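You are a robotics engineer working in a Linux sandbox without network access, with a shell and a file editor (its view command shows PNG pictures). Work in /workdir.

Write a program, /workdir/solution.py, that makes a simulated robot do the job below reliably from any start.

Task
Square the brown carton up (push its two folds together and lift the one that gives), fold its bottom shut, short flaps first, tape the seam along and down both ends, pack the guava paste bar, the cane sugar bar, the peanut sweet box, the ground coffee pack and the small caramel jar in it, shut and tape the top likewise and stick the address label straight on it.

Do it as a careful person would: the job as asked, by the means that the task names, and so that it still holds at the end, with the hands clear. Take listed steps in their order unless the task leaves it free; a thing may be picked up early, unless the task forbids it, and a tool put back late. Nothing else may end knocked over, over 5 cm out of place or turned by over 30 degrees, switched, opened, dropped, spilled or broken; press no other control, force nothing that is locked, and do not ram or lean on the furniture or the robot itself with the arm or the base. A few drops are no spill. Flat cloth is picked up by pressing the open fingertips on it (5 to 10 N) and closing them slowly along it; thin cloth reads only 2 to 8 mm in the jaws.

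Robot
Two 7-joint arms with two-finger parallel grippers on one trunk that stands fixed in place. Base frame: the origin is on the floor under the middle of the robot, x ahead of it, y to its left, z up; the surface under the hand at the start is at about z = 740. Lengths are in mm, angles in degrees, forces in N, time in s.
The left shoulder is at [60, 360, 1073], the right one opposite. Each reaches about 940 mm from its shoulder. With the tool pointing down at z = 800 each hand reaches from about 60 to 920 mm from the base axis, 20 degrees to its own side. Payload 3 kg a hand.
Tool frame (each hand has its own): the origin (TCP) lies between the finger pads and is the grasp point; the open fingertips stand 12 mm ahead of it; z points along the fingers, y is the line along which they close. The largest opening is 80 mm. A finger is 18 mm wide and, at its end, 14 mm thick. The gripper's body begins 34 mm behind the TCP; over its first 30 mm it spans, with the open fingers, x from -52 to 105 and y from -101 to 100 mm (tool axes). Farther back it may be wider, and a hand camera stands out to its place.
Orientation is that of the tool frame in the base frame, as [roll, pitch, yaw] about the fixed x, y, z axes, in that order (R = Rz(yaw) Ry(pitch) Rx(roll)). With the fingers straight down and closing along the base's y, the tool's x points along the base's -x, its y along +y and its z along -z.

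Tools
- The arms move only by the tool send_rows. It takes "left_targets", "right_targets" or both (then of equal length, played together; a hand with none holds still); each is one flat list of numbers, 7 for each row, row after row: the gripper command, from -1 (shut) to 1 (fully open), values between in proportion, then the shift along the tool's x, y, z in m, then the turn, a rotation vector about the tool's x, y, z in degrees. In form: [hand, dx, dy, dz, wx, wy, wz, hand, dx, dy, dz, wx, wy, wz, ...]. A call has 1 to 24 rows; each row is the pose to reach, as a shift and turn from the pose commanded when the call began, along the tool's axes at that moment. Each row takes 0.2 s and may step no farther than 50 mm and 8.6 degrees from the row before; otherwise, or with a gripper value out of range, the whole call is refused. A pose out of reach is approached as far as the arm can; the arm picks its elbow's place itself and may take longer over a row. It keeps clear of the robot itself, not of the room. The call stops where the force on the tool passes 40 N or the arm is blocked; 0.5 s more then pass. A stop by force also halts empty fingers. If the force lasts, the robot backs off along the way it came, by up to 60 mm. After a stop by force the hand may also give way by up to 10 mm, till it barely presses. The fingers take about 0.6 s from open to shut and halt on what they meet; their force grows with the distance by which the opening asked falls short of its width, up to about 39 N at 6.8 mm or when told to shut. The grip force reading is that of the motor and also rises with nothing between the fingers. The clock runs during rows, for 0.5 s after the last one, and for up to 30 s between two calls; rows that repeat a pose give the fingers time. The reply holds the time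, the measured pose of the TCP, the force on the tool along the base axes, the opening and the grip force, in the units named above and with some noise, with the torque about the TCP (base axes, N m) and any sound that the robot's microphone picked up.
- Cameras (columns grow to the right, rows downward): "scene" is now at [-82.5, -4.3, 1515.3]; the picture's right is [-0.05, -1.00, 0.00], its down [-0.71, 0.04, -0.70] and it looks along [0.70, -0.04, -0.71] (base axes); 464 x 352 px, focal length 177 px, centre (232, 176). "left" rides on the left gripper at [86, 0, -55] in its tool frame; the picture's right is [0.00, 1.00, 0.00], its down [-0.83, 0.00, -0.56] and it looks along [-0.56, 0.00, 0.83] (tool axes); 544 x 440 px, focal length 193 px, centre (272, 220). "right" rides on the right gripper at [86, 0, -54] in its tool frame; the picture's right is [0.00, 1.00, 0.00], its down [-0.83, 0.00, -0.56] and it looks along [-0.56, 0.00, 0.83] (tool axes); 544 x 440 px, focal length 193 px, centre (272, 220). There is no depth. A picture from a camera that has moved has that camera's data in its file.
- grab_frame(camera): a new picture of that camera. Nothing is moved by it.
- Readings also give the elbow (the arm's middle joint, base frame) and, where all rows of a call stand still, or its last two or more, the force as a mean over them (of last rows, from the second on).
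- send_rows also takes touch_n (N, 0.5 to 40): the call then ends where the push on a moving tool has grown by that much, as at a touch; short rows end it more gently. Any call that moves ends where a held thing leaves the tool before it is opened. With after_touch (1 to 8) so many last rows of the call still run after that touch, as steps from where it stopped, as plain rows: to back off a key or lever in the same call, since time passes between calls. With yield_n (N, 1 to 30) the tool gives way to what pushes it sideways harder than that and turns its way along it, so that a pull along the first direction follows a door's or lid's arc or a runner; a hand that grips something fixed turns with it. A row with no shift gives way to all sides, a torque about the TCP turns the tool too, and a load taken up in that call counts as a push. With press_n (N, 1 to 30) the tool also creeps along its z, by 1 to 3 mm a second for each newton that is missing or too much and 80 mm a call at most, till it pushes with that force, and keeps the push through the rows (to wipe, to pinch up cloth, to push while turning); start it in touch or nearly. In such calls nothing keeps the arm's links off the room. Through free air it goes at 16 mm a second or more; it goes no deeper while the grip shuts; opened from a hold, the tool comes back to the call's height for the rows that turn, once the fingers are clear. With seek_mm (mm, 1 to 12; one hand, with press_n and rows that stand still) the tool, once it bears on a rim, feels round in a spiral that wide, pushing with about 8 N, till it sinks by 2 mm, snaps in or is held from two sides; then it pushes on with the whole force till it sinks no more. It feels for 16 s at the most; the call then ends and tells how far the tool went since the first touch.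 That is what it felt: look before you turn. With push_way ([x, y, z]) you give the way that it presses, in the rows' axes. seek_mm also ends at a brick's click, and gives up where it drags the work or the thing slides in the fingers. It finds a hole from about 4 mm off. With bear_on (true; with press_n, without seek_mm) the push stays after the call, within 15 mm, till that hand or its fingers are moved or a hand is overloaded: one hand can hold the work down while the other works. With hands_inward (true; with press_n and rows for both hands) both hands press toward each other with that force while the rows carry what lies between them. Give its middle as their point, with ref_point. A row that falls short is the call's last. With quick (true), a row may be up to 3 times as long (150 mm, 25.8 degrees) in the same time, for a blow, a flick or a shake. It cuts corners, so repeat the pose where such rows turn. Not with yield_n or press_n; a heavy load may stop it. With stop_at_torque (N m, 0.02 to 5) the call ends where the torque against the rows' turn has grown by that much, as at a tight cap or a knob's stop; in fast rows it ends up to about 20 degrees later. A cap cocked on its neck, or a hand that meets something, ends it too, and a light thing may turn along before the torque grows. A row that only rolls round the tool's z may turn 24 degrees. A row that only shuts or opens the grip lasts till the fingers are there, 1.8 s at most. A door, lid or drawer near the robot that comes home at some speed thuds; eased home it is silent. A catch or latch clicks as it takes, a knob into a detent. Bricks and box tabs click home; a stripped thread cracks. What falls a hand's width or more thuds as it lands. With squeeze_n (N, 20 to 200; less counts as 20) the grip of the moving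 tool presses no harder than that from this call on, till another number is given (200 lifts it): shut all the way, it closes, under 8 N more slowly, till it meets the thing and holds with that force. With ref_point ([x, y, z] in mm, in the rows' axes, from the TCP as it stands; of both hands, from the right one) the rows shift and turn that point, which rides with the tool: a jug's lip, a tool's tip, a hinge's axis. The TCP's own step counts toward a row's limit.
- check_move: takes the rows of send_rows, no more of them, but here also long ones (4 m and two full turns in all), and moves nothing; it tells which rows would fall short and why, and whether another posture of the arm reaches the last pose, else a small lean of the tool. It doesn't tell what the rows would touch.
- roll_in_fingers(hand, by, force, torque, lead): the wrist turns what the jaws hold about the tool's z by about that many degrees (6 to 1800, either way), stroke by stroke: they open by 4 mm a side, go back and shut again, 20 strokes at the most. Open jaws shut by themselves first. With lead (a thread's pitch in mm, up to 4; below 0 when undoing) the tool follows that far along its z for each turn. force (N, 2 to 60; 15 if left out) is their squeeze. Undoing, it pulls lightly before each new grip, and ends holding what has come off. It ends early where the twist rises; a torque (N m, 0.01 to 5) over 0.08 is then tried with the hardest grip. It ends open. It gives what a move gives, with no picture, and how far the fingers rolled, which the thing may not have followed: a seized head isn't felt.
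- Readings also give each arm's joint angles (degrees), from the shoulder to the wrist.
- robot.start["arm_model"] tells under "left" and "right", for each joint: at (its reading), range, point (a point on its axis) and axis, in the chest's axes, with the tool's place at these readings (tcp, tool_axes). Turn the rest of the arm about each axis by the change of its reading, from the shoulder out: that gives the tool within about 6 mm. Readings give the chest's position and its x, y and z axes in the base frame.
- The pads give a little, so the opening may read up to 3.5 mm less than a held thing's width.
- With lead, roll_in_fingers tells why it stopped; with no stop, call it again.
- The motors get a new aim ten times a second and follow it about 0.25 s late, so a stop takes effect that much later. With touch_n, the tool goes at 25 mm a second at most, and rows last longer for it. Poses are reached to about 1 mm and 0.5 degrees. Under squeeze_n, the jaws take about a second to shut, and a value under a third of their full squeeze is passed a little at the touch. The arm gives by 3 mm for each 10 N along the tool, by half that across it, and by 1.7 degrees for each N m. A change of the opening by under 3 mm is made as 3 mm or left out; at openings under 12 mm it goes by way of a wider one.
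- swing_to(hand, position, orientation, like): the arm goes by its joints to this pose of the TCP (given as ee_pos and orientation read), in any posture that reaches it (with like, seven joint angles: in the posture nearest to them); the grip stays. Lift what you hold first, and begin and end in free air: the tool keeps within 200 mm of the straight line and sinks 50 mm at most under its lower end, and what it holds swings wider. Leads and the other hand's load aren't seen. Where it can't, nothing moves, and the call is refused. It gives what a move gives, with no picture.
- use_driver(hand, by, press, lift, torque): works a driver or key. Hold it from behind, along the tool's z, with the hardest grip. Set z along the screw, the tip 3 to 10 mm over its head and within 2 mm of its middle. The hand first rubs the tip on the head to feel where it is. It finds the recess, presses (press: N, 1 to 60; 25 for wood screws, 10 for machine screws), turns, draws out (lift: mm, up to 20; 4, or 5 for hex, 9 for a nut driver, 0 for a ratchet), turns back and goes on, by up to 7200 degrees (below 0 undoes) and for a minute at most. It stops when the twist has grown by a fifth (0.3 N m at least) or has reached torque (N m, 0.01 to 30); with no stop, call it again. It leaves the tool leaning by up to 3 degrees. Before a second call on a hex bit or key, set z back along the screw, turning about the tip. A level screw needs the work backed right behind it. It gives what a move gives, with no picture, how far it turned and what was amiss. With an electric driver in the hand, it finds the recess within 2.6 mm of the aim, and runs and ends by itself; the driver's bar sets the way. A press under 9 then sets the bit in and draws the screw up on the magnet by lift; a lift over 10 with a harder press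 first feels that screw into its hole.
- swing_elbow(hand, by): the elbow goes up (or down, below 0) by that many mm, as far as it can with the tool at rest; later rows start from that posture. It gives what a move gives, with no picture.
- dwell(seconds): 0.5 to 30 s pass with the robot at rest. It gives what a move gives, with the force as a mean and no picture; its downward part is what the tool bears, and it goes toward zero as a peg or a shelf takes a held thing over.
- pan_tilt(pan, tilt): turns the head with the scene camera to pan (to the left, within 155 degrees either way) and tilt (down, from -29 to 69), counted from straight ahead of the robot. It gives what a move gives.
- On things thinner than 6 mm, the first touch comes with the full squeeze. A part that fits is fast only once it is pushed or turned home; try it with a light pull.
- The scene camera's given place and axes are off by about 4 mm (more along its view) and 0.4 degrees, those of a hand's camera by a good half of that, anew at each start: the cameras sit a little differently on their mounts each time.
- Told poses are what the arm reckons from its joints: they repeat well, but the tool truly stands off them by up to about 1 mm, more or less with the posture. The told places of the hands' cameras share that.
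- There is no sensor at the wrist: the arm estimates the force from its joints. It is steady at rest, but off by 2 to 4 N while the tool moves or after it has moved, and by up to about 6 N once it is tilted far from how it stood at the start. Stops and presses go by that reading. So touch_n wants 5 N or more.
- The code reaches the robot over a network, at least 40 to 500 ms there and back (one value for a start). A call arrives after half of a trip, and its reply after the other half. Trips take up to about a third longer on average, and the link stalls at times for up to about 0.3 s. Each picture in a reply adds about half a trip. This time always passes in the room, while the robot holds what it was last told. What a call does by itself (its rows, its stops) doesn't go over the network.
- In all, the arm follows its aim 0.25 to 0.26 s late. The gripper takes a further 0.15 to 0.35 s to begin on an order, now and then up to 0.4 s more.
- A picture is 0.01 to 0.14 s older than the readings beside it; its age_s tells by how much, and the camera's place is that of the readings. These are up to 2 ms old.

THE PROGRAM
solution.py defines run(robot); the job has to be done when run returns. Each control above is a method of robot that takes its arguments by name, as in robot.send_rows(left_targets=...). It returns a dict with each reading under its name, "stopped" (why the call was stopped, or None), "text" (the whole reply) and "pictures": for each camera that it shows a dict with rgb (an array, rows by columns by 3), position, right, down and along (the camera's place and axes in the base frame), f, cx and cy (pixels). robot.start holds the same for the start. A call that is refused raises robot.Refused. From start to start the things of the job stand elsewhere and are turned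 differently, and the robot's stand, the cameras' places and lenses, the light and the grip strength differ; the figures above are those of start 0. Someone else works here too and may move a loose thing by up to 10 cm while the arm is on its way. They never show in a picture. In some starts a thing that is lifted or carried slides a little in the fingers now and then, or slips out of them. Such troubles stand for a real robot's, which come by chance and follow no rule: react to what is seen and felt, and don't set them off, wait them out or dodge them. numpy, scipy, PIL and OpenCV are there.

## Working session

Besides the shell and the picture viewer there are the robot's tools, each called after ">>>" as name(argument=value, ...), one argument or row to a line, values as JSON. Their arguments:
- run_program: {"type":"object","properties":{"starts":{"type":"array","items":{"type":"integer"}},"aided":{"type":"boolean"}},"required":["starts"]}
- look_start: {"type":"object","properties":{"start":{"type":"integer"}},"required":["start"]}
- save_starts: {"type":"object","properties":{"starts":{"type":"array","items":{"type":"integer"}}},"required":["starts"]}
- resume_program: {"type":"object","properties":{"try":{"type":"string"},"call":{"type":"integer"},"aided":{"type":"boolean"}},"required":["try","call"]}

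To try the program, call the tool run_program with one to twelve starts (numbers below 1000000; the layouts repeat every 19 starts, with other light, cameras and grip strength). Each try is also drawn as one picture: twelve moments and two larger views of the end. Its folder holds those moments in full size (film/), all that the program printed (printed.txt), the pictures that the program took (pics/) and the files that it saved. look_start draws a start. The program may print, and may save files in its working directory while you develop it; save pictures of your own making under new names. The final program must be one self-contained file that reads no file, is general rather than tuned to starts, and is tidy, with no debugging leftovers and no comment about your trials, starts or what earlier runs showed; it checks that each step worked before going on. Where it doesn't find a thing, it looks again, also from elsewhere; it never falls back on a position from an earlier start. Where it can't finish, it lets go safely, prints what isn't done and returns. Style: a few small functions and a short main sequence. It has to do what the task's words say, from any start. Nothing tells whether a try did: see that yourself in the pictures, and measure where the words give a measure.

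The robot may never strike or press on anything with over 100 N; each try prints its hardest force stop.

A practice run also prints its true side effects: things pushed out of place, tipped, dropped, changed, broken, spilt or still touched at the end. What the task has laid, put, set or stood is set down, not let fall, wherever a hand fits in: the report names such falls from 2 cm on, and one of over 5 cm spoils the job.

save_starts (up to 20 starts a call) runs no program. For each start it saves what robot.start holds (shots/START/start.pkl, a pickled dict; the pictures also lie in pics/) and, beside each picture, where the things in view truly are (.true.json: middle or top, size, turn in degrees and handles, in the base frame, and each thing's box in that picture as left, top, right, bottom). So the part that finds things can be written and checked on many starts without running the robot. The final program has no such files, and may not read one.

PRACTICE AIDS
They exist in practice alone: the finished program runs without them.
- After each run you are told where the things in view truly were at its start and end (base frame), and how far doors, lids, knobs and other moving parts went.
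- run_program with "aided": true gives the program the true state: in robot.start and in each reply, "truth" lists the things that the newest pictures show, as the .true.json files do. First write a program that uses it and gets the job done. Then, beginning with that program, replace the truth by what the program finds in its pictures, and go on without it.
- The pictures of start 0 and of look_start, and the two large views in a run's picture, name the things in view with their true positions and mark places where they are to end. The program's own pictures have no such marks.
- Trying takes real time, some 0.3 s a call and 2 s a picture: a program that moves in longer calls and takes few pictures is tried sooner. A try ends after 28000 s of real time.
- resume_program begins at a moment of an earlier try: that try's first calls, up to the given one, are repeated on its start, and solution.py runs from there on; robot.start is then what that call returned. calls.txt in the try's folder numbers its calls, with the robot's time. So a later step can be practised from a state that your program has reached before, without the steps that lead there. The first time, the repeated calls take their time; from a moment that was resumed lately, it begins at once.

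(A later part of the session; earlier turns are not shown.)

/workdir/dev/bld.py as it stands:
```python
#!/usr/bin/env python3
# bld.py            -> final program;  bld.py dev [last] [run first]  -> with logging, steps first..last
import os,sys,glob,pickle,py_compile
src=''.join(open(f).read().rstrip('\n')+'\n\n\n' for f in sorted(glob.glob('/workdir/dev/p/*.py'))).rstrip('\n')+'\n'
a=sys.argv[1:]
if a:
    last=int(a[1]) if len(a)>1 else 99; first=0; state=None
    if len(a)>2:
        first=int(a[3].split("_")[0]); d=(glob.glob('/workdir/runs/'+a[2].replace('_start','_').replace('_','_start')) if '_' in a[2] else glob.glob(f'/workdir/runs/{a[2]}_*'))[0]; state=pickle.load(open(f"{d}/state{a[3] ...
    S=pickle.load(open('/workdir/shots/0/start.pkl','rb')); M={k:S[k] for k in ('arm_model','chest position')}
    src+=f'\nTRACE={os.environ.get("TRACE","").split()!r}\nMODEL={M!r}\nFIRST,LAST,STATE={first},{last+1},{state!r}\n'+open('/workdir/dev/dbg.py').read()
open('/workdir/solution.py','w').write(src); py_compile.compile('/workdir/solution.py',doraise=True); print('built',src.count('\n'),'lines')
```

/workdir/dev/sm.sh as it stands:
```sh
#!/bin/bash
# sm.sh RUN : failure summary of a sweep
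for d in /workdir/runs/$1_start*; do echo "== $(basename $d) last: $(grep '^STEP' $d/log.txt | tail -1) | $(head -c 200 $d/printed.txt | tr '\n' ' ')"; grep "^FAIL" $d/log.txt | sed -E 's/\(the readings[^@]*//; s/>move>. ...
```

>>> resume_program(
  try="134_start143",
  call=171,
  aided=true,
)

```text
start 143: the program ran to its end; ended at 603 s after 96 calls; force stops 0; side effects: none; picture: runs/145_start143/film.png
truly, at the start (base frame, mm): guava paste bar middle [806.0, 346.0, 756.0], turned -155.0 degrees; brown carton inside top [665.0, 25.0, 828.0], turned -90.0 degrees; cane sugar bar middle [671.0, 233.0, 754.0], turned 81.0 degrees; peanut sweet box middle [859.0, 243.0, 757.0], turned 49.0 degrees; ground coffee pack middle [708.0, 439.0, 759.0], turned -9.0 degrees; small caramel jar middle [587.0, 319.0, 770.0], turned 78.0 degrees; address label middle [695.0, -535.0, 815.0], turned -90.0 degrees; brown carton back bottom flap middle [616.0, -145.0, 752.0], turned to 0.0 degrees (shut 90.0, open 0.0); brown carton back wall middle [710.0, -145.0, 752.0], turned to 178.0 degrees (shut 90.0, open 0.0); red tape gun middle [724.0, -366.0, 769.0], turned 2.0 degrees; brown carton back top flap middle [804.0, -145.0, 752.0], turned to 0.0 degrees (shut 90.0, open 0.0); brown carton front bottom flap middle [616.0, 25.0, 742.0], turned to 0.0 degrees (shut 90.0, open 0.0); brown carton left bottom flap middle [620.0, 60.0, 749.0], turned to 0.0 degrees (shut 90.0, open 0.0); brown carton left wall middle [710.0, 60.0, 749.0], turned to 2.0 degrees (shut 90.0, open 0.0); brown carton front top flap middle [804.0, 25.0, 742.0], turned to 0.0 degrees (shut 90.0, open 0.0); brown carton left top flap middle [800.0, 60.0, 749.0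], turned to 0.0 degrees (shut 90.0, open 0.0)
truly, at the end (base frame, mm): brown carton middle [687.0, 34.0, 876.0], turned 136.0 degrees; guava paste bar middle [806.0, 346.0, 756.0], turned -155.0 degrees; brown carton inside top [627.0, -28.0, 921.0], turned 136.0 degrees; cane sugar bar middle [600.0, 432.0, 754.0], turned 90.0 degrees; peanut sweet box middle [859.0, 243.0, 757.0], turned 49.0 degrees; ground coffee pack middle [708.0, 439.0, 759.0], turned -9.0 degrees; small caramel jar middle [587.0, 319.0, 770.0], turned 78.0 degrees; address label middle [695.0, -535.0, 815.0], turned -90.0 degrees; brown carton right bottom flap middle [567.0, 28.0, 923.0], turned to 90.0 degrees (shut 90.0, open 0.0); brown carton left bottom flap middle [682.0, -80.0, 923.0], turned to 90.0 degrees (shut 90.0, open 0.0); brown carton left wall middle [711.0, -111.0, 876.0], turned to 87.9 degrees (shut 90.0, open 0.0); brown carton right wall middle [537.0, 59.0, 876.0], turned to 87.9 degrees (shut 90.0, open 0.0); brown carton back bottom flap middle [592.0, -55.0, 927.0], turned to 90.1 degrees (shut 90.0, open 0.0); brown carton front bottom flap middle [657.0, 3.0, 927.0], turned to 90.3 degrees (shut 90.0, open 0.0); brown carton back wall middle [562.0, -86.0, 876.0], turned to 92.1 degrees (shut 90.0, open 0.0); brown carton left top flap middle [711.0, -111.0, 787.0], turned to -0.0 degrees (shut 90.0, open 0.0)
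truly, parts that move: brown carton back bottom flap turns from 90 (shut) to 0 (open) degrees: 0 at the start, 0 to 90.3 on the way, 90.1 at the end; brown carton back wall turns from 90 (shut) to 0 (open) degrees: 178 at the start, 92 to 178 on the way, 92.1 at the end; brown carton back top flap turns from 90 (shut) to 0 (open) degrees: 0 at the start, 0 to 1.7 on the way, 0.7 at the end; brown carton front bottom flap turns from 90 (shut) to 0 (open) degrees: 0 at the start, 0 to 90.3 on the way, 90.3 at the end; brown carton left bottom flap turns from 90 (shut) to 0 (open) degrees: 0 at the start, 0 to 90 on the way, 90 at the end; brown carton left wall turns from 90 (shut) to 0 (open) degrees: 2 at the start, 2 to 88 on the way, 87.9 at the end; brown carton front top flap turns from 90 (shut) to 0 (open) degrees: 0 at the start, 0 to 1.9 on the way, 1.9 at the end; brown carton left top flap turns from 90 (shut) to 0 (open) degrees: 0 at the start, 0 to 0 on the way, -0 at the end
```

```bash
cd /workdir/dev; ./sm.sh 145; cut -c1-150 /workdir/runs/145_start143/log.txt | grep -v "^FIT.* 0\.[0-6]\|let_go\|park>\|measure_carton\|^PRINT\|bbf=" | sed -n 16,62p
```

```text
== 145_start143 last: STEP 7 tape the bottom n=171 t=362 | 
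  181 t387 draw_gun_near>rub r[711 -316 808] F[1 0 15] w0.0
  182 t389 find_gun>draw_gun_near r[707 -316 949] F[0 1 0] w0.0
  183 t394 lookouts>swing r[620 -330 1100] F[1 0 -1] w0.0 q[-1 1 4 113 0 66 3]
FIT 184 tape gun 0.80 810 -195 -109 | err 2.5 7.0 2.0 tilt 176
FIT 184 tape gun 0.80 810 -195 -109 | err 2.5 7.0 2.0 tilt 176
  185 t400 approach>swing r[786 -262 1002] F[0 1 0] w0.0 q[-1 34 7 83 12 58 -72]
  186 t402 approach>approach r[786 -263 911] F[0 -1 -1] w40.0
FELT room tape g 55
  188 t404 hold_gun>take r[790 -243 825] F[1 -1 -2] w40.0
  189 t407 hold_gun>take r[794 -234 786] F[0 0 0] w40.0
  190 t409 take>grip r[794 -233 786] F[0 0 -1] w21.8
  191 t411 turn_gun_over>shift_gun r[794 -234 896] F[0 0 -6] w21.8
  192 t416 shift_gun>carry r[630 -366 896] F[1 0 -5] w21.8
  193 t421 shift_gun>lower r[632 -366 792] F[-1 0 -1] w21.8 stopped in row 22 (right hand): the force on the tool changed by as much as was asked; the
  194 t422 shift_gun>lower r[631 -366 790] F[-3 1 4] w21.8
  195 t425 shift_gun>grip r[631 -366 790] F[0 0 0] w39.8
  196 t426 turn_gun_over>shift_gun r[632 -367 936] F[0 0 -1] w39.8
  197 t428 approach>swing r[553 -370 984] F[0 1 0] w39.8 q[-8 -3 6 136 1 47 -184]
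  198 t430 approach>approach r[554 -370 894] F[-1 1 0] w39.8
FELT room tape g 58
  200 t431 hold_gun>take r[557 -368 804] F[0 1 0] w39.8
  201 t434 hold_gun>take r[557 -368 764] F[0 0 0] w39.8
  202 t436 take>grip r[557 -368 764] F[0 0 0] w21.8
  203 t442 find_gun>turn_gun_over r[722 -361 1059] F[-1 0 -5] w21.8
  204 t443 turn_gun_over>carry r[722 -360 1059] F[-1 0 -5] w21.8
  205 t448 carry>swing r[702 -396 1199] F[1 1 -4] w21.8 q[-1 16 -2 79 0 85 6]
  206 t450 turn_gun_over>carry r[701 -397 1080] F[1 1 -5] w21.8
  207 t456 find_gun>turn_gun_over r[751 -404 1025] F[1 1 6] w21.8
  208 t461 find_gun>turn_gun_over r[560 -371 832] F[-1 1 0] w21.8
  209 t463 find_gun>turn_gun_over r[554 -371 771] F[0 1 0] w21.8
  210 t465 turn_gun_over>grip r[554 -371 770] F[0 1 0] w39.8
  211 t467 find_gun>turn_gun_over r[555 -372 920] F[0 1 0] w39.8
  212 t468 lookouts>swing r[620 -330 1100] F[0 0 0] w39.8 q[7 1 -4 113 0 66 3]
FIT 213 tape gun 0.86 594 -383 -10 | err 3.2 -2.0 -0.6 tilt 0
  214 t473 tape_shut>swing l[680 134 1097] F[0 0 1] w49.9 q[13 14 6 99 4 58 -29]
  215 t478 approach>swing r[587 -382 976] F[0 1 1] w39.8 q[28 -2 -33 146 -20 10 -156]
  216 t479 approach>approach r[587 -381 886] F[-1 0 -1] w39.8
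FIT 217 tape gun 0.84 589 -379 -10 | err -2.0 1.8 -0.8 tilt 0
FELT room tape g 13
  218 t481 hold_gun>take r[621 -384 806] F[0 1 1] w39.8
  219 t484 hold_gun>take r[638 -388 769] F[-1 1 0] w39.8
  220 t486 take>grip r[638 -389 768] F[0 2 1] w21.8
  221 t487 tape_shut>take_gun r[638 -389 798] F[0 2 -4] w21.8
  222 t489 tape_shut>take_gun r[638 -388 929] F[0 2 -4] w21.8
  223 t494 tape_shut>tape_far_end r[781 -281 1084] F[-1 0 -4] w21.8
  224 t496 tape_far_end>swing r[858 -274 1050] F[-1 0 -5] w21.8 q[-42 60 60 79 39 42 -43]
  225 t499 tape_far_end>hold_down l[571 31 1002] F[-1 1 2] w79.8
```

```bash
cd /workdir/dev; ./bld.py dev
```

```text
built 1720 lines
```

>>> run_program(
  starts=[144,145,146,147,148,149,150,151,152,153,154,155],
  aided=true,
)

```text
start 144: the program ran to its end; ended at 991 s after 492 calls; force stops 0; side effects: none; picture: runs/146_start144/film.png
truly, at the start (base frame, mm): brown carton middle [744.0, 53.0, 742.0], turned -93.0 degrees; guava paste bar middle [605.0, 365.0, 756.0], turned 52.0 degrees; brown carton inside top [699.0, 56.0, 828.0], turned -93.0 degrees; cane sugar bar middle [720.0, 366.0, 754.0], turned -170.0 degrees; peanut sweet box middle [710.0, 478.0, 757.0], turned 5.0 degrees; ground coffee pack middle [904.0, 438.0, 759.0], turned -96.0 degrees; small caramel jar middle [844.0, 301.0, 770.0], turned 30.0 degrees; address label middle [737.0, -493.0, 815.0], turned -110.0 degrees; brown carton back bottom flap middle [640.0, -111.0, 752.0], turned to 0.0 degrees (shut 90.0, open 0.0); brown carton right bottom flap middle [642.0, -146.0, 745.0], turned to -0.0 degrees (shut 90.0, open 0.0); brown carton front bottom flap middle [650.0, 59.0, 742.0], turned to 0.0 degrees (shut 90.0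, open 0.0); brown carton left bottom flap middle [656.0, 93.0, 749.0], turned to 0.0 degrees (shut 90.0, open 0.0); brown carton back wall middle [734.0, -117.0, 752.0], turned to 178.0 degrees (shut 90.0, open 0.0); brown carton left wall middle [746.0, 88.0, 749.0], turned to 2.0 degrees (shut 90.0, open 0.0); brown carton back top flap middle [828.0, -122.0, 752.0], turned to 0.0 degrees (shut 90.0, open 0.0)
truly, at the end (base frame, mm): brown carton middle [563.0, -85.0, 792.0], turned 135.0 degrees; address label middle [594.0, -48.0, 845.0], turned -135.0 degrees; brown carton left top flap middle [677.0, -78.0, 839.0], turned to 89.9 degrees (shut 90.0, open 0.0); red tape gun middle [755.0, -323.0, 769.0], turned -13.0 degrees; brown carton front top flap middle [594.0, -54.0, 843.0], turned to 90.1 degrees (shut 90.0, open 0.0); brown carton left wall middle [709.0, -107.0, 792.0], turned to 88.1 degrees (shut 90.0, open 0.0); label feeder middle [761.0, -502.0, 777.0], turned -110.0 degrees; brown carton right top flap middle [567.0, 35.0, 839.0], turned to 89.9 degrees (shut 90.0, open 0.0); brown carton back top flap middle [651.0, 11.0, 843.0], turned to 90.1 degrees (shut 90.0, open 0.0); brown carton right wall middle [535.0, 64.0, 792.0], turned to 88.1 degrees (shut 90.0, open 0.0); brown carton back wall middle [681.0, 42.0, 792.0], turned to 91.9 degrees (shut 90.0, open 0.0)
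truly, parts that move: brown carton back bottom flap turns from 90 (shut) to 0 (open) degrees: 0 at the start, -89.9 to 90.4 on the way, 90 at the end; brown carton right bottom flap turns from 90 (shut) to 0 (open) degrees: -0 at the start, -0 to 127.7 on the way, 89.7 at the end; brown carton front bottom flap turns from 90 (shut) to 0 (open) degrees: 0 at the start, -108.7 to 90.3 on the way, 90 at the end; brown carton left bottom flap turns from 90 (shut) to 0 (open) degrees: 0 at the start, 0 to 124.9 on the way, 89.7 at the end; brown carton back wall turns from 90 (shut) to 0 (open) degrees: 178 at the start, 45 to 178 on the way, 91.9 at the end; brown carton left wall turns from 90 (shut) to 0 (open) degrees: 2 at the start, 2 to 135 on the way, 88.1 at the end; brown carton back top flap turns from 90 (shut) to 0 (open) degrees: 0 at the start, -109 to 90.3 on the way, 90.1 at the end; brown carton left top flap turns from 90 (shut) to 0 (open) degrees: 0 at the start, -99.6 to 124.4 on the way, 89.9 at the end

start 145: the program ran to its end; ended at 1087 s after 558 calls; force stops 0; side effects: none; picture: runs/146_start145/film.png
truly, at the start (base frame, mm): brown carton middle [664.0, 110.0, 742.0], turned -76.0 degrees; guava paste bar middle [606.0, 307.0, 756.0], turned -79.0 degrees; brown carton inside top [621.0, 99.0, 828.0], turned -76.0 degrees; cane sugar bar middle [773.0, 333.0, 754.0], turned -78.0 degrees; peanut sweet box middle [928.0, 256.0, 757.0], turned -74.0 degrees; ground coffee pack middle [875.0, 444.0, 759.0], turned 156.0 degrees; small caramel jar middle [601.0, 459.0, 770.0], turned -116.0 degrees; address label middle [737.0, -512.0, 815.0], turned -61.0 degrees; brown carton back bottom flap middle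 [615.0, -78.0, 752.0], turned to 0.0 degrees (shut 90.0, open 0.0); brown carton front bottom flap middle [573.0, 87.0, 742.0], turned to 0.0 degrees (shut 90.0, open 0.0); brown carton left bottom flap middle [568.0, 122.0, 749.0], turned to 0.0 degrees (shut 90.0, open 0.0); brown carton left wall middle [655.0, 144.0, 749.0], turned to 2.0 degrees (shut 90.0, open 0.0); brown carton left top flap middle [743.0, 166.0, 749.0], turned to 0.0 degrees (shut 90.0, open 0.0)
truly, at the end (base frame, mm): brown carton middle [566.0, -90.0, 792.0], turned 139.0 degrees; address label middle [608.0, -63.0, 845.0], turned -131.0 degrees; brown carton left top flap middle [682.0, -76.0, 839.0], turned to 89.9 degrees (shut 90.0, open 0.0); red tape gun middle [762.0, -330.0, 769.0], turned 5.0 degrees; brown carton front top flap middle [595.0, -57.0, 843.0], turned to 90.2 degrees (shut 90.0, open 0.0); label feeder middle [760.0, -500.0, 777.0], turned -61.0 degrees; brown carton left wall middle [715.0, -104.0, 792.0], turned to 89.5 degrees (shut 90.0, open 0.0); brown carton right top flap middle [564.0, 28.0, 839.0], turned to 89.9 degrees (shut 90.0, open 0.0); brown carton back top flap middle [651.0, 10.0, 843.0], turned to 90.0 degrees (shut 90.0, open 0.0); brown carton right wall middle [531.0, 56.0, 792.0], turned to 89.5 degrees (shut 90.0, open 0.0); brown carton back wall middle [680.0, 42.0, 792.0], turned to 90.5 degrees (shut 90.0, open 0.0)
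truly, parts that move: brown carton back bottom flap turns from 90 (shut) to 0 (open) degrees: 0 at the start, -90.7 to 90.3 on the way, 90 at the end; brown carton front bottom flap turns from 90 (shut) to 0 (open) degrees: 0 at the start, -108.4 to 90.3 on the way, 90 at the end; brown carton left bottom flap turns from 90 (shut) to 0 (open) degrees: 0 at the start, 0 to 128.1 on the way, 89.7 at the end; brown carton left wall turns from 90 (shut) to 0 (open) degrees: 2 at the start, 2 to 135 on the way, 89.5 at the end; brown carton left top flap turns from 90 (shut) to 0 (open) degrees: 0 at the start, -101.7 to 125.1 on the way, 89.9 at the end; brown carton front top flap turns from 90 (shut) to 0 (open) degrees: 0 at the start, -90.2 to 90.5 on the way, 90.2 at the end; brown carton back wall turns from 90 (shut) to 0 (open) degrees: 178 at the start, 45 to 178 on the way, 90.5 at the end; brown carton back top flap turns from 90 (shut) to 0 (open) degrees: 0 at the start, -108.1 to 90.3 on the way, 90 at the end

start 146: the program ran to its end; ended at 1121 s after 516 calls; force stops 0; side effects: none; picture: runs/146_start146/film.png
truly, at the start (base frame, mm): brown carton middle [710.0, 125.0, 742.0], turned -90.0 degrees; guava paste bar middle [599.0, 365.0, 756.0], turned -108.0 degrees; brown carton inside top [665.0, 125.0, 828.0], turned -90.0 degrees; cane sugar bar middle [688.0, 309.0, 754.0], turned -69.0 degrees; peanut sweet box middle [890.0, 330.0, 757.0], turned -9.0 degrees; ground coffee pack middle [736.0, 512.0, 759.0], turned 178.0 degrees; small caramel jar middle [615.0, 477.0, 770.0], turned -46.0 degrees; address label middle [695.0, -435.0, 815.0], turned -90.0 degrees; brown carton back bottom flap middle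 [616.0, -45.0, 752.0], turned to 0.0 degrees (shut 90.0, open 0.0); brown carton left bottom flap middle [620.0, 160.0, 749.0], turned to 0.0 degrees (shut 90.0, open 0.0); brown carton back wall middle [710.0, -45.0, 752.0], turned to 178.0 degrees (shut 90.0, open 0.0); brown carton front bottom flap middle [616.0, 125.0, 742.0], turned to 0.0 degrees (shut 90.0, open 0.0); brown carton left wall middle [710.0, 160.0, 749.0], turned to 2.0 degrees (shut 90.0, open 0.0); brown carton back top flap middle [804.0, -45.0, 752.0], turned to 0.0 degrees (shut 90.0, open 0.0)
truly, at the end (base frame, mm): brown carton middle [572.0, -63.0, 792.0], turned 135.0 degrees; address label middle [605.0, -31.0, 845.0], turned -135.0 degrees; label feeder middle [721.0, -435.0, 777.0], turned -90.0 degrees; red tape gun middle [723.0, -266.0, 769.0], turned 2.0 degrees; brown carton right top flap middle [576.0, 57.0, 839.0], turned to 89.9 degrees (shut 90.0, open 0.0); brown carton left top flap middle [686.0, -56.0, 839.0], turned to 89.9 degrees (shut 90.0, open 0.0); brown carton front top flap middle [602.0, -32.0, 843.0], turned to 90.2 degrees (shut 90.0, open 0.0); brown carton back top flap middle [659.0, 34.0, 843.0], turned to 90.0 degrees (shut 90.0, open 0.0); brown carton right wall middle [545.0, 87.0, 792.0], turned to 87.9 degrees (shut 90.0, open 0.0); brown carton left wall middle [717.0, -85.0, 792.0], turned to 87.9 degrees (shut 90.0, open 0.0); brown carton back wall middle [690.0, 64.0, 792.0], turned to 92.1 degrees (shut 90.0, open 0.0)
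truly, parts that move: brown carton back bottom flap turns from 90 (shut) to 0 (open) degrees: 0 at the start, -90.1 to 90.3 on the way, 90 at the end; brown carton left bottom flap turns from 90 (shut) to 0 (open) degrees: 0 at the start, 0 to 127.8 on the way, 89.7 at the end; brown carton back wall turns from 90 (shut) to 0 (open) degrees: 178 at the start, 45 to 178 on the way, 92.1 at the end; brown carton front bottom flap turns from 90 (shut) to 0 (open) degrees: 0 at the start, -109 to 90.3 on the way, 90 at the end; brown carton left wall turns from 90 (shut) to 0 (open) degrees: 2 at the start, 2 to 135 on the way, 87.9 at the end; brown carton back top flap turns from 90 (shut) to 0 (open) degrees: 0 at the start, -108.2 to 90.3 on the way, 90 at the end; brown carton left top flap turns from 90 (shut) to 0 (open) degrees: 0 at the start, -99.9 to 127.6 on the way, 89.9 at the end; brown carton right bottom flap turns from 90 (shut) to 0 (open) degrees: -0 at the start, -0 to 126.9 on the way, 89.7 at the end

start 147: the program ran to its end; ended at 1088 s after 507 calls; force stops 0; side effects: none; picture: runs/146_start147/film.png
truly, at the start (base frame, mm): brown carton middle [726.0, -2.0, 742.0], turned -93.0 degrees; guava paste bar middle [571.0, 178.0, 756.0], turned -99.0 degrees; brown carton inside top [682.0, 0.0, 828.0], turned -93.0 degrees; cane sugar bar middle [662.0, 209.0, 754.0], turned -66.0 degrees; peanut sweet box middle [845.0, 184.0, 757.0], turned -68.0 degrees; ground coffee pack middle [815.0, 351.0, 759.0], turned -49.0 degrees; small caramel jar middle [576.0, 306.0, 770.0], turned -73.0 degrees; address label middle [660.0, -624.0, 815.0], turned -85.0 degrees; brown carton back bottom flap middle [622.0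, -166.0, 752.0], turned to 0.0 degrees (shut 90.0, open 0.0); brown carton back wall middle [716.0, -172.0, 752.0], turned to 178.0 degrees (shut 90.0, open 0.0); brown carton back top flap middle [810.0, -178.0, 752.0], turned to 0.0 degrees (shut 90.0, open 0.0); red tape gun middle [741.0, -424.0, 769.0], turned 8.0 degrees; brown carton front bottom flap middle [633.0, 3.0, 742.0], turned to 0.0 degrees (shut 90.0, open 0.0); brown carton left bottom flap middle [639.0, 38.0, 749.0], turned to 0.0 degrees (shut 90.0, open 0.0); brown carton left wall middle [728.0, 33.0, 749.0], turned to 2.0 degrees (shut 90.0, open 0.0); brown carton front top flap middle [820.0, -8.0, 742.0], turned to 0.0 degrees (shut 90.0, open 0.0)
truly, at the end (base frame, mm): brown carton middle [563.0, -85.0, 792.0], turned 138.0 degrees; address label middle [593.0, -49.0, 845.0], turned -132.0 degrees; brown carton left top flap middle [677.0, -73.0, 839.0], turned to 89.9 degrees (shut 90.0, open 0.0); red tape gun middle [742.0, -425.0, 769.0], turned 7.0 degrees; brown carton front top flap middle [592.0, -53.0, 843.0], turned to 90.1 degrees (shut 90.0, open 0.0); brown carton left wall middle [710.0, -101.0, 792.0], turned to 87.8 degrees (shut 90.0, open 0.0); brown carton right top flap middle [562.0, 35.0, 839.0], turned to 89.9 degrees (shut 90.0, open 0.0); brown carton back top flap middle [646.0, 16.0, 843.0], turned to 90.1 degrees (shut 90.0, open 0.0); brown carton right wall middle [529.0, 63.0, 792.0], turned to 87.8 degrees (shut 90.0, open 0.0); brown carton back wall middle [675.0, 48.0, 792.0], turned to 92.2 degrees (shut 90.0, open 0.0); label feeder middle [686.0, -622.0, 777.0], turned -85.0 degrees
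truly, parts that move: brown carton back bottom flap turns from 90 (shut) to 0 (open) degrees: 0 at the start, -89 to 90.3 on the way, 90 at the end; brown carton back wall turns from 90 (shut) to 0 (open) degrees: 178 at the start, 45 to 178 on the way, 92.2 at the end; brown carton back top flap turns from 90 (shut) to 0 (open) degrees: 0 at the start, -108.6 to 90.3 on the way, 90.1 at the end; brown carton front bottom flap turns from 90 (shut) to 0 (open) degrees: 0 at the start, -108.1 to 90.3 on the way, 90 at the end; brown carton left bottom flap turns from 90 (shut) to 0 (open) degrees: 0 at the start, 0 to 126.7 on the way, 89.7 at the end; brown carton left wall turns from 90 (shut) to 0 (open) degrees: 2 at the start, 2 to 135 on the way, 87.8 at the end; brown carton front top flap turns from 90 (shut) to 0 (open) degrees: 0 at the start, -88.9 to 90.3 on the way, 90.1 at the end; brown carton left top flap turns from 90 (shut) to 0 (open) degrees: 0 at the start, -99.7 to 124.4 on the way, 89.9 at the end

start 148: the program ran to its end; ended at 2706 s after 1281 calls; force stops 0; side effects: none; picture: runs/146_start148/film.png
truly, at the start (base frame, mm): brown carton middle [652.0, 232.0, 742.0], turned -78.0 degrees; guava paste bar middle [625.0, 439.0, 756.0], turned -43.0 degrees; brown carton inside top [609.0, 223.0, 828.0], turned -78.0 degrees; cane sugar bar middle [886.0, 426.0, 754.0], turned 6.0 degrees; peanut sweet box middle [636.0, 630.0, 757.0], turned -101.0 degrees; ground coffee pack middle [807.0, 594.0, 759.0], turned -158.0 degrees; small caramel jar middle [554.0, 548.0, 770.0], turned 88.0 degrees; address label middle [765.0, -436.0, 815.0], turned -51.0 degrees; brown carton back bottom flap middle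 [596.0, 47.0, 752.0], turned to 0.0 degrees (shut 90.0, open 0.0); brown carton back wall middle [687.0, 66.0, 752.0], turned to 178.0 degrees (shut 90.0, open 0.0); brown carton left bottom flap middle [557.0, 248.0, 749.0], turned to 0.0 degrees (shut 90.0, open 0.0); red tape gun middle [714.0, -205.0, 769.0], turned 12.0 degrees; brown carton front bottom flap middle [561.0, 213.0, 742.0], turned to 0.0 degrees (shut 90.0, open 0.0); brown carton left wall middle [645.0, 267.0, 749.0], turned to 2.0 degrees (shut 90.0, open 0.0); brown carton back top flap middle [779.0, 85.0, 752.0], turned to 0.0 degrees (shut 90.0, open 0.0); brown carton left top flap middle [733.0, 285.0, 749.0], turned to 0.0 degrees (shut 90.0, open 0.0)
truly, at the end (base frame, mm): brown carton middle [569.0, -33.0, 792.0], turned 138.0 degrees; address label middle [617.0, -12.0, 845.0], turned -132.0 degrees; red tape gun middle [708.0, -269.0, 788.0], turned 6.0 degrees; brown carton right top flap middle [568.0, 85.0, 839.0], turned to 89.9 degrees (shut 90.0, open 0.0); brown carton back top flap middle [655.0, 65.0, 843.0], turned to 90.1 degrees (shut 90.0, open 0.0); label feeder middle [785.0, -419.0, 777.0], turned -51.0 degrees; brown carton right wall middle [536.0, 114.0, 792.0], turned to 89.6 degrees (shut 90.0, open 0.0); brown carton back wall middle [684.0, 97.0, 792.0], turned to 90.4 degrees (shut 90.0, open 0.0); brown carton left top flap middle [685.0, -20.0, 839.0], turned to 89.9 degrees (shut 90.0, open 0.0); brown carton front top flap middle [597.0, 0.0, 843.0], turned to 90.1 degrees (shut 90.0, open 0.0); brown carton left wall middle [717.0, -49.0, 792.0], turned to 89.6 degrees (shut 90.0, open 0.0)
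truly, parts that move: brown carton back bottom flap turns from 90 (shut) to 0 (open) degrees: 0 at the start, -89 to 90.3 on the way, 90 at the end; brown carton back wall turns from 90 (shut) to 0 (open) degrees: 178 at the start, 45 to 178 on the way, 90.4 at the end; brown carton left bottom flap turns from 90 (shut) to 0 (open) degrees: 0 at the start, 0 to 122.6 on the way, 89.7 at the end; brown carton front bottom flap turns from 90 (shut) to 0 (open) degrees: 0 at the start, -108.6 to 90.3 on the way, 90 at the end; brown carton left wall turns from 90 (shut) to 0 (open) degrees: 2 at the start, 2 to 135 on the way, 89.6 at the end; brown carton back top flap turns from 90 (shut) to 0 (open) degrees: 0 at the start, -108.8 to 90.3 on the way, 90.1 at the end; brown carton left top flap turns from 90 (shut) to 0 (open) degrees: 0 at the start, -100.3 to 127.2 on the way, 89.9 at the end; brown carton front top flap turns from 90 (shut) to 0 (open) degrees: 0 at the start, -89.6 to 90.3 on the way, 90.1 at the end
Not done: put the gun back

start 149: the program ran to its end; ended at 1232 s after 565 calls; force stops 0; side effects: none; picture: runs/146_start149/film.png
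truly, at the start (base frame, mm): brown carton middle [683.0, 55.0, 742.0], turned -86.0 degrees; guava paste bar middle [630.0, 424.0, 756.0], turned 46.0 degrees; brown carton inside top [639.0, 52.0, 828.0], turned -86.0 degrees; cane sugar bar middle [720.0, 303.0, 754.0], turned -178.0 degrees; peanut sweet box middle [870.0, 240.0, 757.0], turned 106.0 degrees; ground coffee pack middle [594.0, 288.0, 759.0], turned -52.0 degrees; small caramel jar middle [847.0, 346.0, 770.0], turned 140.0 degrees; address label middle [715.0, -531.0, 815.0], turned -100.0 degrees; brown carton back wall middle [695.0, -115.0, 752.0], turned to 178.0 degrees (shut 90.0, open 0.0); brown carton back bottom flap middle [602.0, -121.0, 752.0], turned to 0.0 degrees (shut 90.0, open 0.0); brown carton back top flap middle [789.0, -108.0, 752.0], turned to 0.0 degrees (shut 90.0, open 0.0); brown carton front bottom flap middle [590.0, 48.0, 742.0], turned to 0.0 degrees (shut 90.0, open 0.0); red tape gun middle [764.0, -387.0, 769.0], turned 1.0 degrees; brown carton front top flap middle [777.0, 62.0, 742.0], turned to 0.0 degrees (shut 90.0, open 0.0); brown carton left wall middle [681.0, 90.0, 749.0], turned to 2.0 degrees (shut 90.0, open 0.0); leaflet middle [981.0, -64.0, 873.0], turned -80.0 degrees
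truly, at the end (base frame, mm): brown carton middle [567.0, -86.0, 792.0], turned 139.0 degrees; address label middle [598.0, -57.0, 845.0], turned -131.0 degrees; brown carton left top flap middle [683.0, -71.0, 839.0], turned to 89.9 degrees (shut 90.0, open 0.0); red tape gun middle [765.0, -386.0, 769.0], turned 0.0 degrees; brown carton front top flap middle [595.0, -53.0, 843.0], turned to 90.1 degrees (shut 90.0, open 0.0); brown carton left wall middle [716.0, -99.0, 792.0], turned to 89.8 degrees (shut 90.0, open 0.0); brown carton right top flap middle [564.0, 32.0, 839.0], turned to 89.9 degrees (shut 90.0, open 0.0); label feeder middle [741.0, -535.0, 777.0], turned -100.0 degrees; brown carton back top flap middle [652.0, 14.0, 843.0], turned to 90.1 degrees (shut 90.0, open 0.0); brown carton right wall middle [531.0, 60.0, 792.0], turned to 89.8 degrees (shut 90.0, open 0.0); brown carton back wall middle [680.0, 46.0, 792.0], turned to 90.2 degrees (shut 90.0, open 0.0)
truly, parts that move: brown carton back wall turns from 90 (shut) to 0 (open) degrees: 178 at the start, 45 to 178 on the way, 90.2 at the end; brown carton back bottom flap turns from 90 (shut) to 0 (open) degrees: 0 at the start, -89.8 to 90.3 on the way, 90 at the end; brown carton back top flap turns from 90 (shut) to 0 (open) degrees: 0 at the start, -108.4 to 90.3 on the way, 90.1 at the end; brown carton front bottom flap turns from 90 (shut) to 0 (open) degrees: 0 at the start, -109.8 to 90.3 on the way, 90 at the end; brown carton front top flap turns from 90 (shut) to 0 (open) degrees: 0 at the start, -90.1 to 90.3 on the way, 90.1 at the end; brown carton left wall turns from 90 (shut) to 0 (open) degrees: 2 at the start, 2 to 135 on the way, 89.8 at the end; brown carton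 left bottom flap turns from 90 (shut) to 0 (open) degrees: 0 at the start, 0 to 124.9 on the way, 89.7 at the end; brown carton left top flap turns from 90 (shut) to 0 (open) degrees: 0 at the start, -101.2 to 126.9 on the way, 89.9 at the end

start 150: the program ran to its end; ended at 1060 s after 550 calls; force stops 1, the hardest at 40 N; side effects: none; picture: runs/146_start150/film.png
truly, at the start (base frame, mm): brown carton middle [710.0, 75.0, 742.0], turned -90.0 degrees; guava paste bar middle [888.0, 256.0, 756.0], turned 135.0 degrees; brown carton inside top [665.0, 75.0, 828.0], turned -90.0 degrees; cane sugar bar middle [648.0, 271.0, 754.0], turned -12.0 degrees; peanut sweet box middle [821.0, 438.0, 757.0], turned -116.0 degrees; ground coffee pack middle [712.0, 410.0, 759.0], turned -14.0 degrees; small caramel jar middle [658.0, 490.0, 770.0], turned -168.0 degrees; address label middle [695.0, -485.0, 815.0], turned -90.0 degrees; brown carton back bottom flap middle [616.0, -95.0, 752.0], turned to 0.0 degrees (shut 90.0, open 0.0); brown carton back wall middle [710.0, -95.0, 752.0], turned to 178.0 degrees (shut 90.0, open 0.0); brown carton front bottom flap middle [616.0, 75.0, 742.0], turned to 0.0 degrees (shut 90.0, open 0.0); brown carton left bottom flap middle [620.0, 110.0, 749.0], turned to 0.0 degrees (shut 90.0, open 0.0); brown carton back top flap middle [804.0, -95.0, 752.0], turned to 0.0 degrees (shut 90.0, open 0.0); brown carton left wall middle [710.0, 110.0, 749.0], turned to 2.0 degrees (shut 90.0, open 0.0); red tape gun middle [724.0, -316.0, 769.0], turned 2.0 degrees; brown carton front top flap middle [804.0, 75.0, 742.0], turned to 0.0 degrees (shut 90.0, open 0.0)
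truly, at the end (base frame, mm): brown carton middle [569.0, -83.0, 792.0], turned 134.0 degrees; address label middle [606.0, -46.0, 845.0], turned -135.0 degrees; red tape gun middle [723.0, -318.0, 769.0], turned 2.0 degrees; brown carton left top flap middle [683.0, -78.0, 839.0], turned to 89.9 degrees (shut 90.0, open 0.0); label feeder middle [721.0, -485.0, 777.0], turned -90.0 degrees; brown carton front top flap middle [600.0, -53.0, 843.0], turned to 90.2 degrees (shut 90.0, open 0.0); brown carton left wall middle [715.0, -108.0, 792.0], turned to 87.9 degrees (shut 90.0, open 0.0); brown carton right top flap middle [576.0, 37.0, 839.0], turned to 89.9 degrees (shut 90.0, open 0.0); brown carton back top flap middle [659.0, 12.0, 843.0], turned to 90.1 degrees (shut 90.0, open 0.0); brown carton right wall middle [544.0, 67.0, 792.0], turned to 87.9 degrees (shut 90.0, open 0.0); brown carton back wall middle [690.0, 42.0, 792.0], turned to 92.1 degrees (shut 90.0, open 0.0)
truly, parts that move: brown carton back bottom flap turns from 90 (shut) to 0 (open) degrees: 0 at the start, -89.2 to 90.3 on the way, 90 at the end; brown carton back wall turns from 90 (shut) to 0 (open) degrees: 178 at the start, 45 to 178 on the way, 92.1 at the end; brown carton front bottom flap turns from 90 (shut) to 0 (open) degrees: 0 at the start, -109.1 to 90.3 on the way, 90 at the end; brown carton left bottom flap turns from 90 (shut) to 0 (open) degrees: 0 at the start, 0 to 123.5 on the way, 89.7 at the end; brown carton back top flap turns from 90 (shut) to 0 (open) degrees: 0 at the start, -107.3 to 90.3 on the way, 90.1 at the end; brown carton left wall turns from 90 (shut) to 0 (open) degrees: 2 at the start, 2 to 88.5 on the way, 87.9 at the end; brown carton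 front top flap turns from 90 (shut) to 0 (open) degrees: 0 at the start, -89.2 to 90.3 on the way, 90.2 at the end; brown carton left top flap turns from 90 (shut) to 0 (open) degrees: 0 at the start, -100.1 to 125.7 on the way, 89.9 at the end

start 151: the program ran to its end; ended at 1093 s after 527 calls; force stops 1, the hardest at 40 N; side effects: none; picture: runs/146_start151/film.png
truly, at the start (base frame, mm): brown carton middle [663.0, 72.0, 742.0], turned -87.0 degrees; guava paste bar middle [610.0, 280.0, 756.0], turned -88.0 degrees; brown carton inside top [619.0, 70.0, 828.0], turned -87.0 degrees; cane sugar bar middle [705.0, 280.0, 754.0], turned -88.0 degrees; peanut sweet box middle [867.0, 281.0, 757.0], turned 126.0 degrees; ground coffee pack middle [736.0, 390.0, 759.0], turned 148.0 degrees; small caramel jar middle [571.0, 403.0, 770.0], turned -113.0 degrees; address label middle [695.0, -485.0, 815.0], turned -90.0 degrees; brown carton back bottom flap middle [577.0, -102.0, 752.0], turned to 0.0 degrees (shut 90.0, open 0.0); brown carton back wall middle [671.0, -98.0, 752.0], turned to 178.0 degrees (shut 90.0, open 0.0); brown carton front bottom flap middle [570.0, 68.0, 742.0], turned to 0.0 degrees (shut 90.0, open 0.0); brown carton left bottom flap middle [572.0, 103.0, 749.0], turned to 0.0 degrees (shut 90.0, open 0.0); brown carton back top flap middle [765.0, -93.0, 752.0], turned to 0.0 degrees (shut 90.0, open 0.0); brown carton left wall middle [662.0, 107.0, 749.0], turned to 2.0 degrees (shut 90.0, open 0.0); red tape gun middle [724.0, -316.0, 769.0], turned 2.0 degrees; brown carton front top flap middle [757.0, 76.0, 742.0], turned to 0.0 degrees (shut 90.0, open 0.0)
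truly, at the end (base frame, mm): brown carton middle [567.0, -87.0, 792.0], turned 134.0 degrees; address label middle [598.0, -49.0, 845.0], turned -136.0 degrees; red tape gun middle [724.0, -315.0, 769.0], turned 1.0 degrees; brown carton left top flap middle [681.0, -81.0, 839.0], turned to 89.9 degrees (shut 90.0, open 0.0); label feeder middle [721.0, -485.0, 777.0], turned -90.0 degrees; brown carton front top flap middle [598.0, -56.0, 843.0], turned to 90.2 degrees (shut 90.0, open 0.0); brown carton left wall middle [712.0, -111.0, 792.0], turned to 88.0 degrees (shut 90.0, open 0.0); brown carton right top flap middle [573.0, 33.0, 839.0], turned to 89.9 degrees (shut 90.0, open 0.0); brown carton back top flap middle [656.0, 9.0, 843.0], turned to 90.1 degrees (shut 90.0, open 0.0); brown carton right wall middle [542.0, 63.0, 792.0], turned to 88.0 degrees (shut 90.0, open 0.0); brown carton back wall middle [687.0, 39.0, 792.0], turned to 92.0 degrees (shut 90.0, open 0.0)
truly, parts that move: brown carton back bottom flap turns from 90 (shut) to 0 (open) degrees: 0 at the start, -89.5 to 90.3 on the way, 90 at the end; brown carton back wall turns from 90 (shut) to 0 (open) degrees: 178 at the start, 45 to 178 on the way, 92 at the end; brown carton front bottom flap turns from 90 (shut) to 0 (open) degrees: 0 at the start, -108.9 to 90.3 on the way, 90 at the end; brown carton left bottom flap turns from 90 (shut) to 0 (open) degrees: 0 at the start, 0 to 124.8 on the way, 89.7 at the end; brown carton back top flap turns from 90 (shut) to 0 (open) degrees: 0 at the start, -109.2 to 90.3 on the way, 90.1 at the end; brown carton left wall turns from 90 (shut) to 0 (open) degrees: 2 at the start, 2 to 88.6 on the way, 88 at the end; brown carton front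 top flap turns from 90 (shut) to 0 (open) degrees: 0 at the start, -90.1 to 90.3 on the way, 90.2 at the end; brown carton left top flap turns from 90 (shut) to 0 (open) degrees: 0 at the start, -99.9 to 125 on the way, 89.9 at the end

start 152: the program ran to its end; ended at 969 s after 509 calls; force stops 0; side effects: none; picture: runs/146_start152/film.png
truly, at the start (base frame, mm): brown carton middle [710.0, 75.0, 742.0], turned -90.0 degrees; guava paste bar middle [575.0, 258.0, 756.0], turned -54.0 degrees; brown carton inside top [665.0, 75.0, 828.0], turned -90.0 degrees; cane sugar bar middle [755.0, 309.0, 754.0], turned -83.0 degrees; peanut sweet box middle [847.0, 295.0, 757.0], turned 52.0 degrees; ground coffee pack middle [794.0, 488.0, 759.0], turned 75.0 degrees; small caramel jar middle [665.0, 386.0, 770.0], turned -84.0 degrees; address label middle [695.0, -485.0, 815.0], turned -90.0 degrees; brown carton back bottom flap middle [616.0, -95.0, 752.0], turned to 0.0 degrees (shut 90.0, open 0.0); brown carton front bottom flap middle [616.0, 75.0, 742.0], turned to 0.0 degrees (shut 90.0, open 0.0); brown carton left bottom flap middle [620.0, 110.0, 749.0], turned to 0.0 degrees (shut 90.0, open 0.0); brown carton back wall middle [710.0, -95.0, 752.0], turned to 178.0 degrees (shut 90.0, open 0.0); brown carton left wall middle [710.0, 110.0, 749.0], turned to 2.0 degrees (shut 90.0, open 0.0); brown carton back top flap middle [804.0, -95.0, 752.0], turned to 0.0 degrees (shut 90.0, open 0.0)
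truly, at the end (base frame, mm): brown carton middle [571.0, -88.0, 792.0], turned 135.0 degrees; address label middle [603.0, -55.0, 846.0], turned -135.0 degrees; red tape gun middle [722.0, -315.0, 769.0], turned 2.0 degrees; brown carton left top flap middle [688.0, -82.0, 839.0], turned to 89.9 degrees (shut 90.0, open 0.0); label feeder middle [721.0, -485.0, 777.0], turned -90.0 degrees; brown carton front top flap middle [602.0, -58.0, 843.0], turned to 90.2 degrees (shut 90.0, open 0.0); brown carton left wall middle [719.0, -112.0, 792.0], turned to 89.7 degrees (shut 90.0, open 0.0); brown carton right top flap middle [577.0, 29.0, 839.0], turned to 89.9 degrees (shut 90.0, open 0.0); brown carton right wall middle [546.0, 60.0, 792.0], turned to 89.7 degrees (shut 90.0, open 0.0); brown carton back top flap middle [663.0, 5.0, 843.0], turned to 90.1 degrees (shut 90.0, open 0.0); brown carton back wall middle [693.0, 35.0, 792.0], turned to 90.3 degrees (shut 90.0, open 0.0)
truly, parts that move: brown carton back bottom flap turns from 90 (shut) to 0 (open) degrees: 0 at the start, -89.7 to 90.3 on the way, 90 at the end; brown carton front bottom flap turns from 90 (shut) to 0 (open) degrees: 0 at the start, -108.6 to 90.3 on the way, 90 at the end; brown carton left bottom flap turns from 90 (shut) to 0 (open) degrees: 0 at the start, 0 to 123 on the way, 89.7 at the end; brown carton back wall turns from 90 (shut) to 0 (open) degrees: 178 at the start, 45 to 178 on the way, 90.3 at the end; brown carton left wall turns from 90 (shut) to 0 (open) degrees: 2 at the start, 2 to 135 on the way, 89.7 at the end; brown carton back top flap turns from 90 (shut) to 0 (open) degrees: 0 at the start, -109 to 90.3 on the way, 90.1 at the end; brown carton left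 top flap turns from 90 (shut) to 0 (open) degrees: 0 at the start, -99 to 124.7 on the way, 89.9 at the end; brown carton front top flap turns from 90 (shut) to 0 (open) degrees: 0 at the start, -88.9 to 90.3 on the way, 90.2 at the end

start 153: the program ran to its end; ended at 1010 s after 526 calls; force stops 0; side effects: none; picture: runs/146_start153/film.png
truly, at the start (base frame, mm): brown carton middle [677.0, 43.0, 742.0], turned -84.0 degrees; guava paste bar middle [700.0, 299.0, 756.0], turned 13.0 degrees; brown carton inside top [632.0, 38.0, 828.0], turned -84.0 degrees; cane sugar bar middle [581.0, 307.0, 754.0], turned 30.0 degrees; peanut sweet box middle [703.0, 540.0, 757.0], turned 98.0 degrees; ground coffee pack middle [857.0, 242.0, 759.0], turned 94.0 degrees; small caramel jar middle [581.0, 513.0, 770.0], turned -90.0 degrees; address label middle [728.0, -510.0, 815.0], turned -105.0 degrees; brown carton left bottom flap middle [584.0, 69.0, 749.0], turned to 0.0 degrees (shut 90.0, open 0.0); brown carton back bottom flap middle [600.0, -136.0, 752.0], turned to 0.0 degrees (shut 90.0, open 0.0); brown carton left wall middle [673.0, 77.0, 749.0], turned to 2.0 degrees (shut 90.0, open 0.0); brown carton front bottom flap middle [583.0, 33.0, 742.0], turned to 0.0 degrees (shut 90.0, open 0.0); brown carton left top flap middle [763.0, 86.0, 749.0], turned to 0.0 degrees (shut 90.0, open 0.0)
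truly, at the end (base frame, mm): brown carton middle [567.0, -88.0, 792.0], turned 136.0 degrees; address label middle [599.0, -61.0, 845.0], turned -135.0 degrees; brown carton left top flap middle [684.0, -80.0, 839.0], turned to 89.9 degrees (shut 90.0, open 0.0); brown carton front top flap middle [597.0, -57.0, 843.0], turned to 90.2 degrees (shut 90.0, open 0.0); brown carton left wall middle [715.0, -110.0, 792.0], turned to 89.8 degrees (shut 90.0, open 0.0); red tape gun middle [804.0, -303.0, 769.0], turned -6.0 degrees; label feeder middle [754.0, -517.0, 777.0], turned -105.0 degrees; brown carton right top flap middle [570.0, 29.0, 839.0], turned to 89.9 degrees (shut 90.0, open 0.0); brown carton back top flap middle [657.0, 6.0, 843.0], turned to 90.1 degrees (shut 90.0, open 0.0); brown carton right wall middle [539.0, 59.0, 792.0], turned to 89.8 degrees (shut 90.0, open 0.0); brown carton back wall middle [687.0, 37.0, 792.0], turned to 90.2 degrees (shut 90.0, open 0.0)
truly, parts that move: brown carton left bottom flap turns from 90 (shut) to 0 (open) degrees: 0 at the start, 0 to 124.2 on the way, 89.7 at the end; brown carton back bottom flap turns from 90 (shut) to 0 (open) degrees: 0 at the start, -91.4 to 90.3 on the way, 90 at the end; brown carton left wall turns from 90 (shut) to 0 (open) degrees: 2 at the start, 2 to 135 on the way, 89.8 at the end; brown carton front bottom flap turns from 90 (shut) to 0 (open) degrees: 0 at the start, -108.9 to 90.3 on the way, 90 at the end; brown carton left top flap turns from 90 (shut) to 0 (open) degrees: 0 at the start, -99.2 to 125.8 on the way, 89.9 at the end; brown carton back wall turns from 90 (shut) to 0 (open) degrees: 178 at the start, 45 to 178 on the way, 90.2 at the end; brown carton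 back top flap turns from 90 (shut) to 0 (open) degrees: 0 at the start, -108.6 to 90.3 on the way, 90.1 at the end; brown carton right bottom flap turns from 90 (shut) to 0 (open) degrees: -0 at the start, -0 to 123.7 on the way, 89.7 at the end

start 154: the program ran to its end; ended at 1112 s after 567 calls; force stops 0; side effects: none; picture: runs/146_start154/film.png
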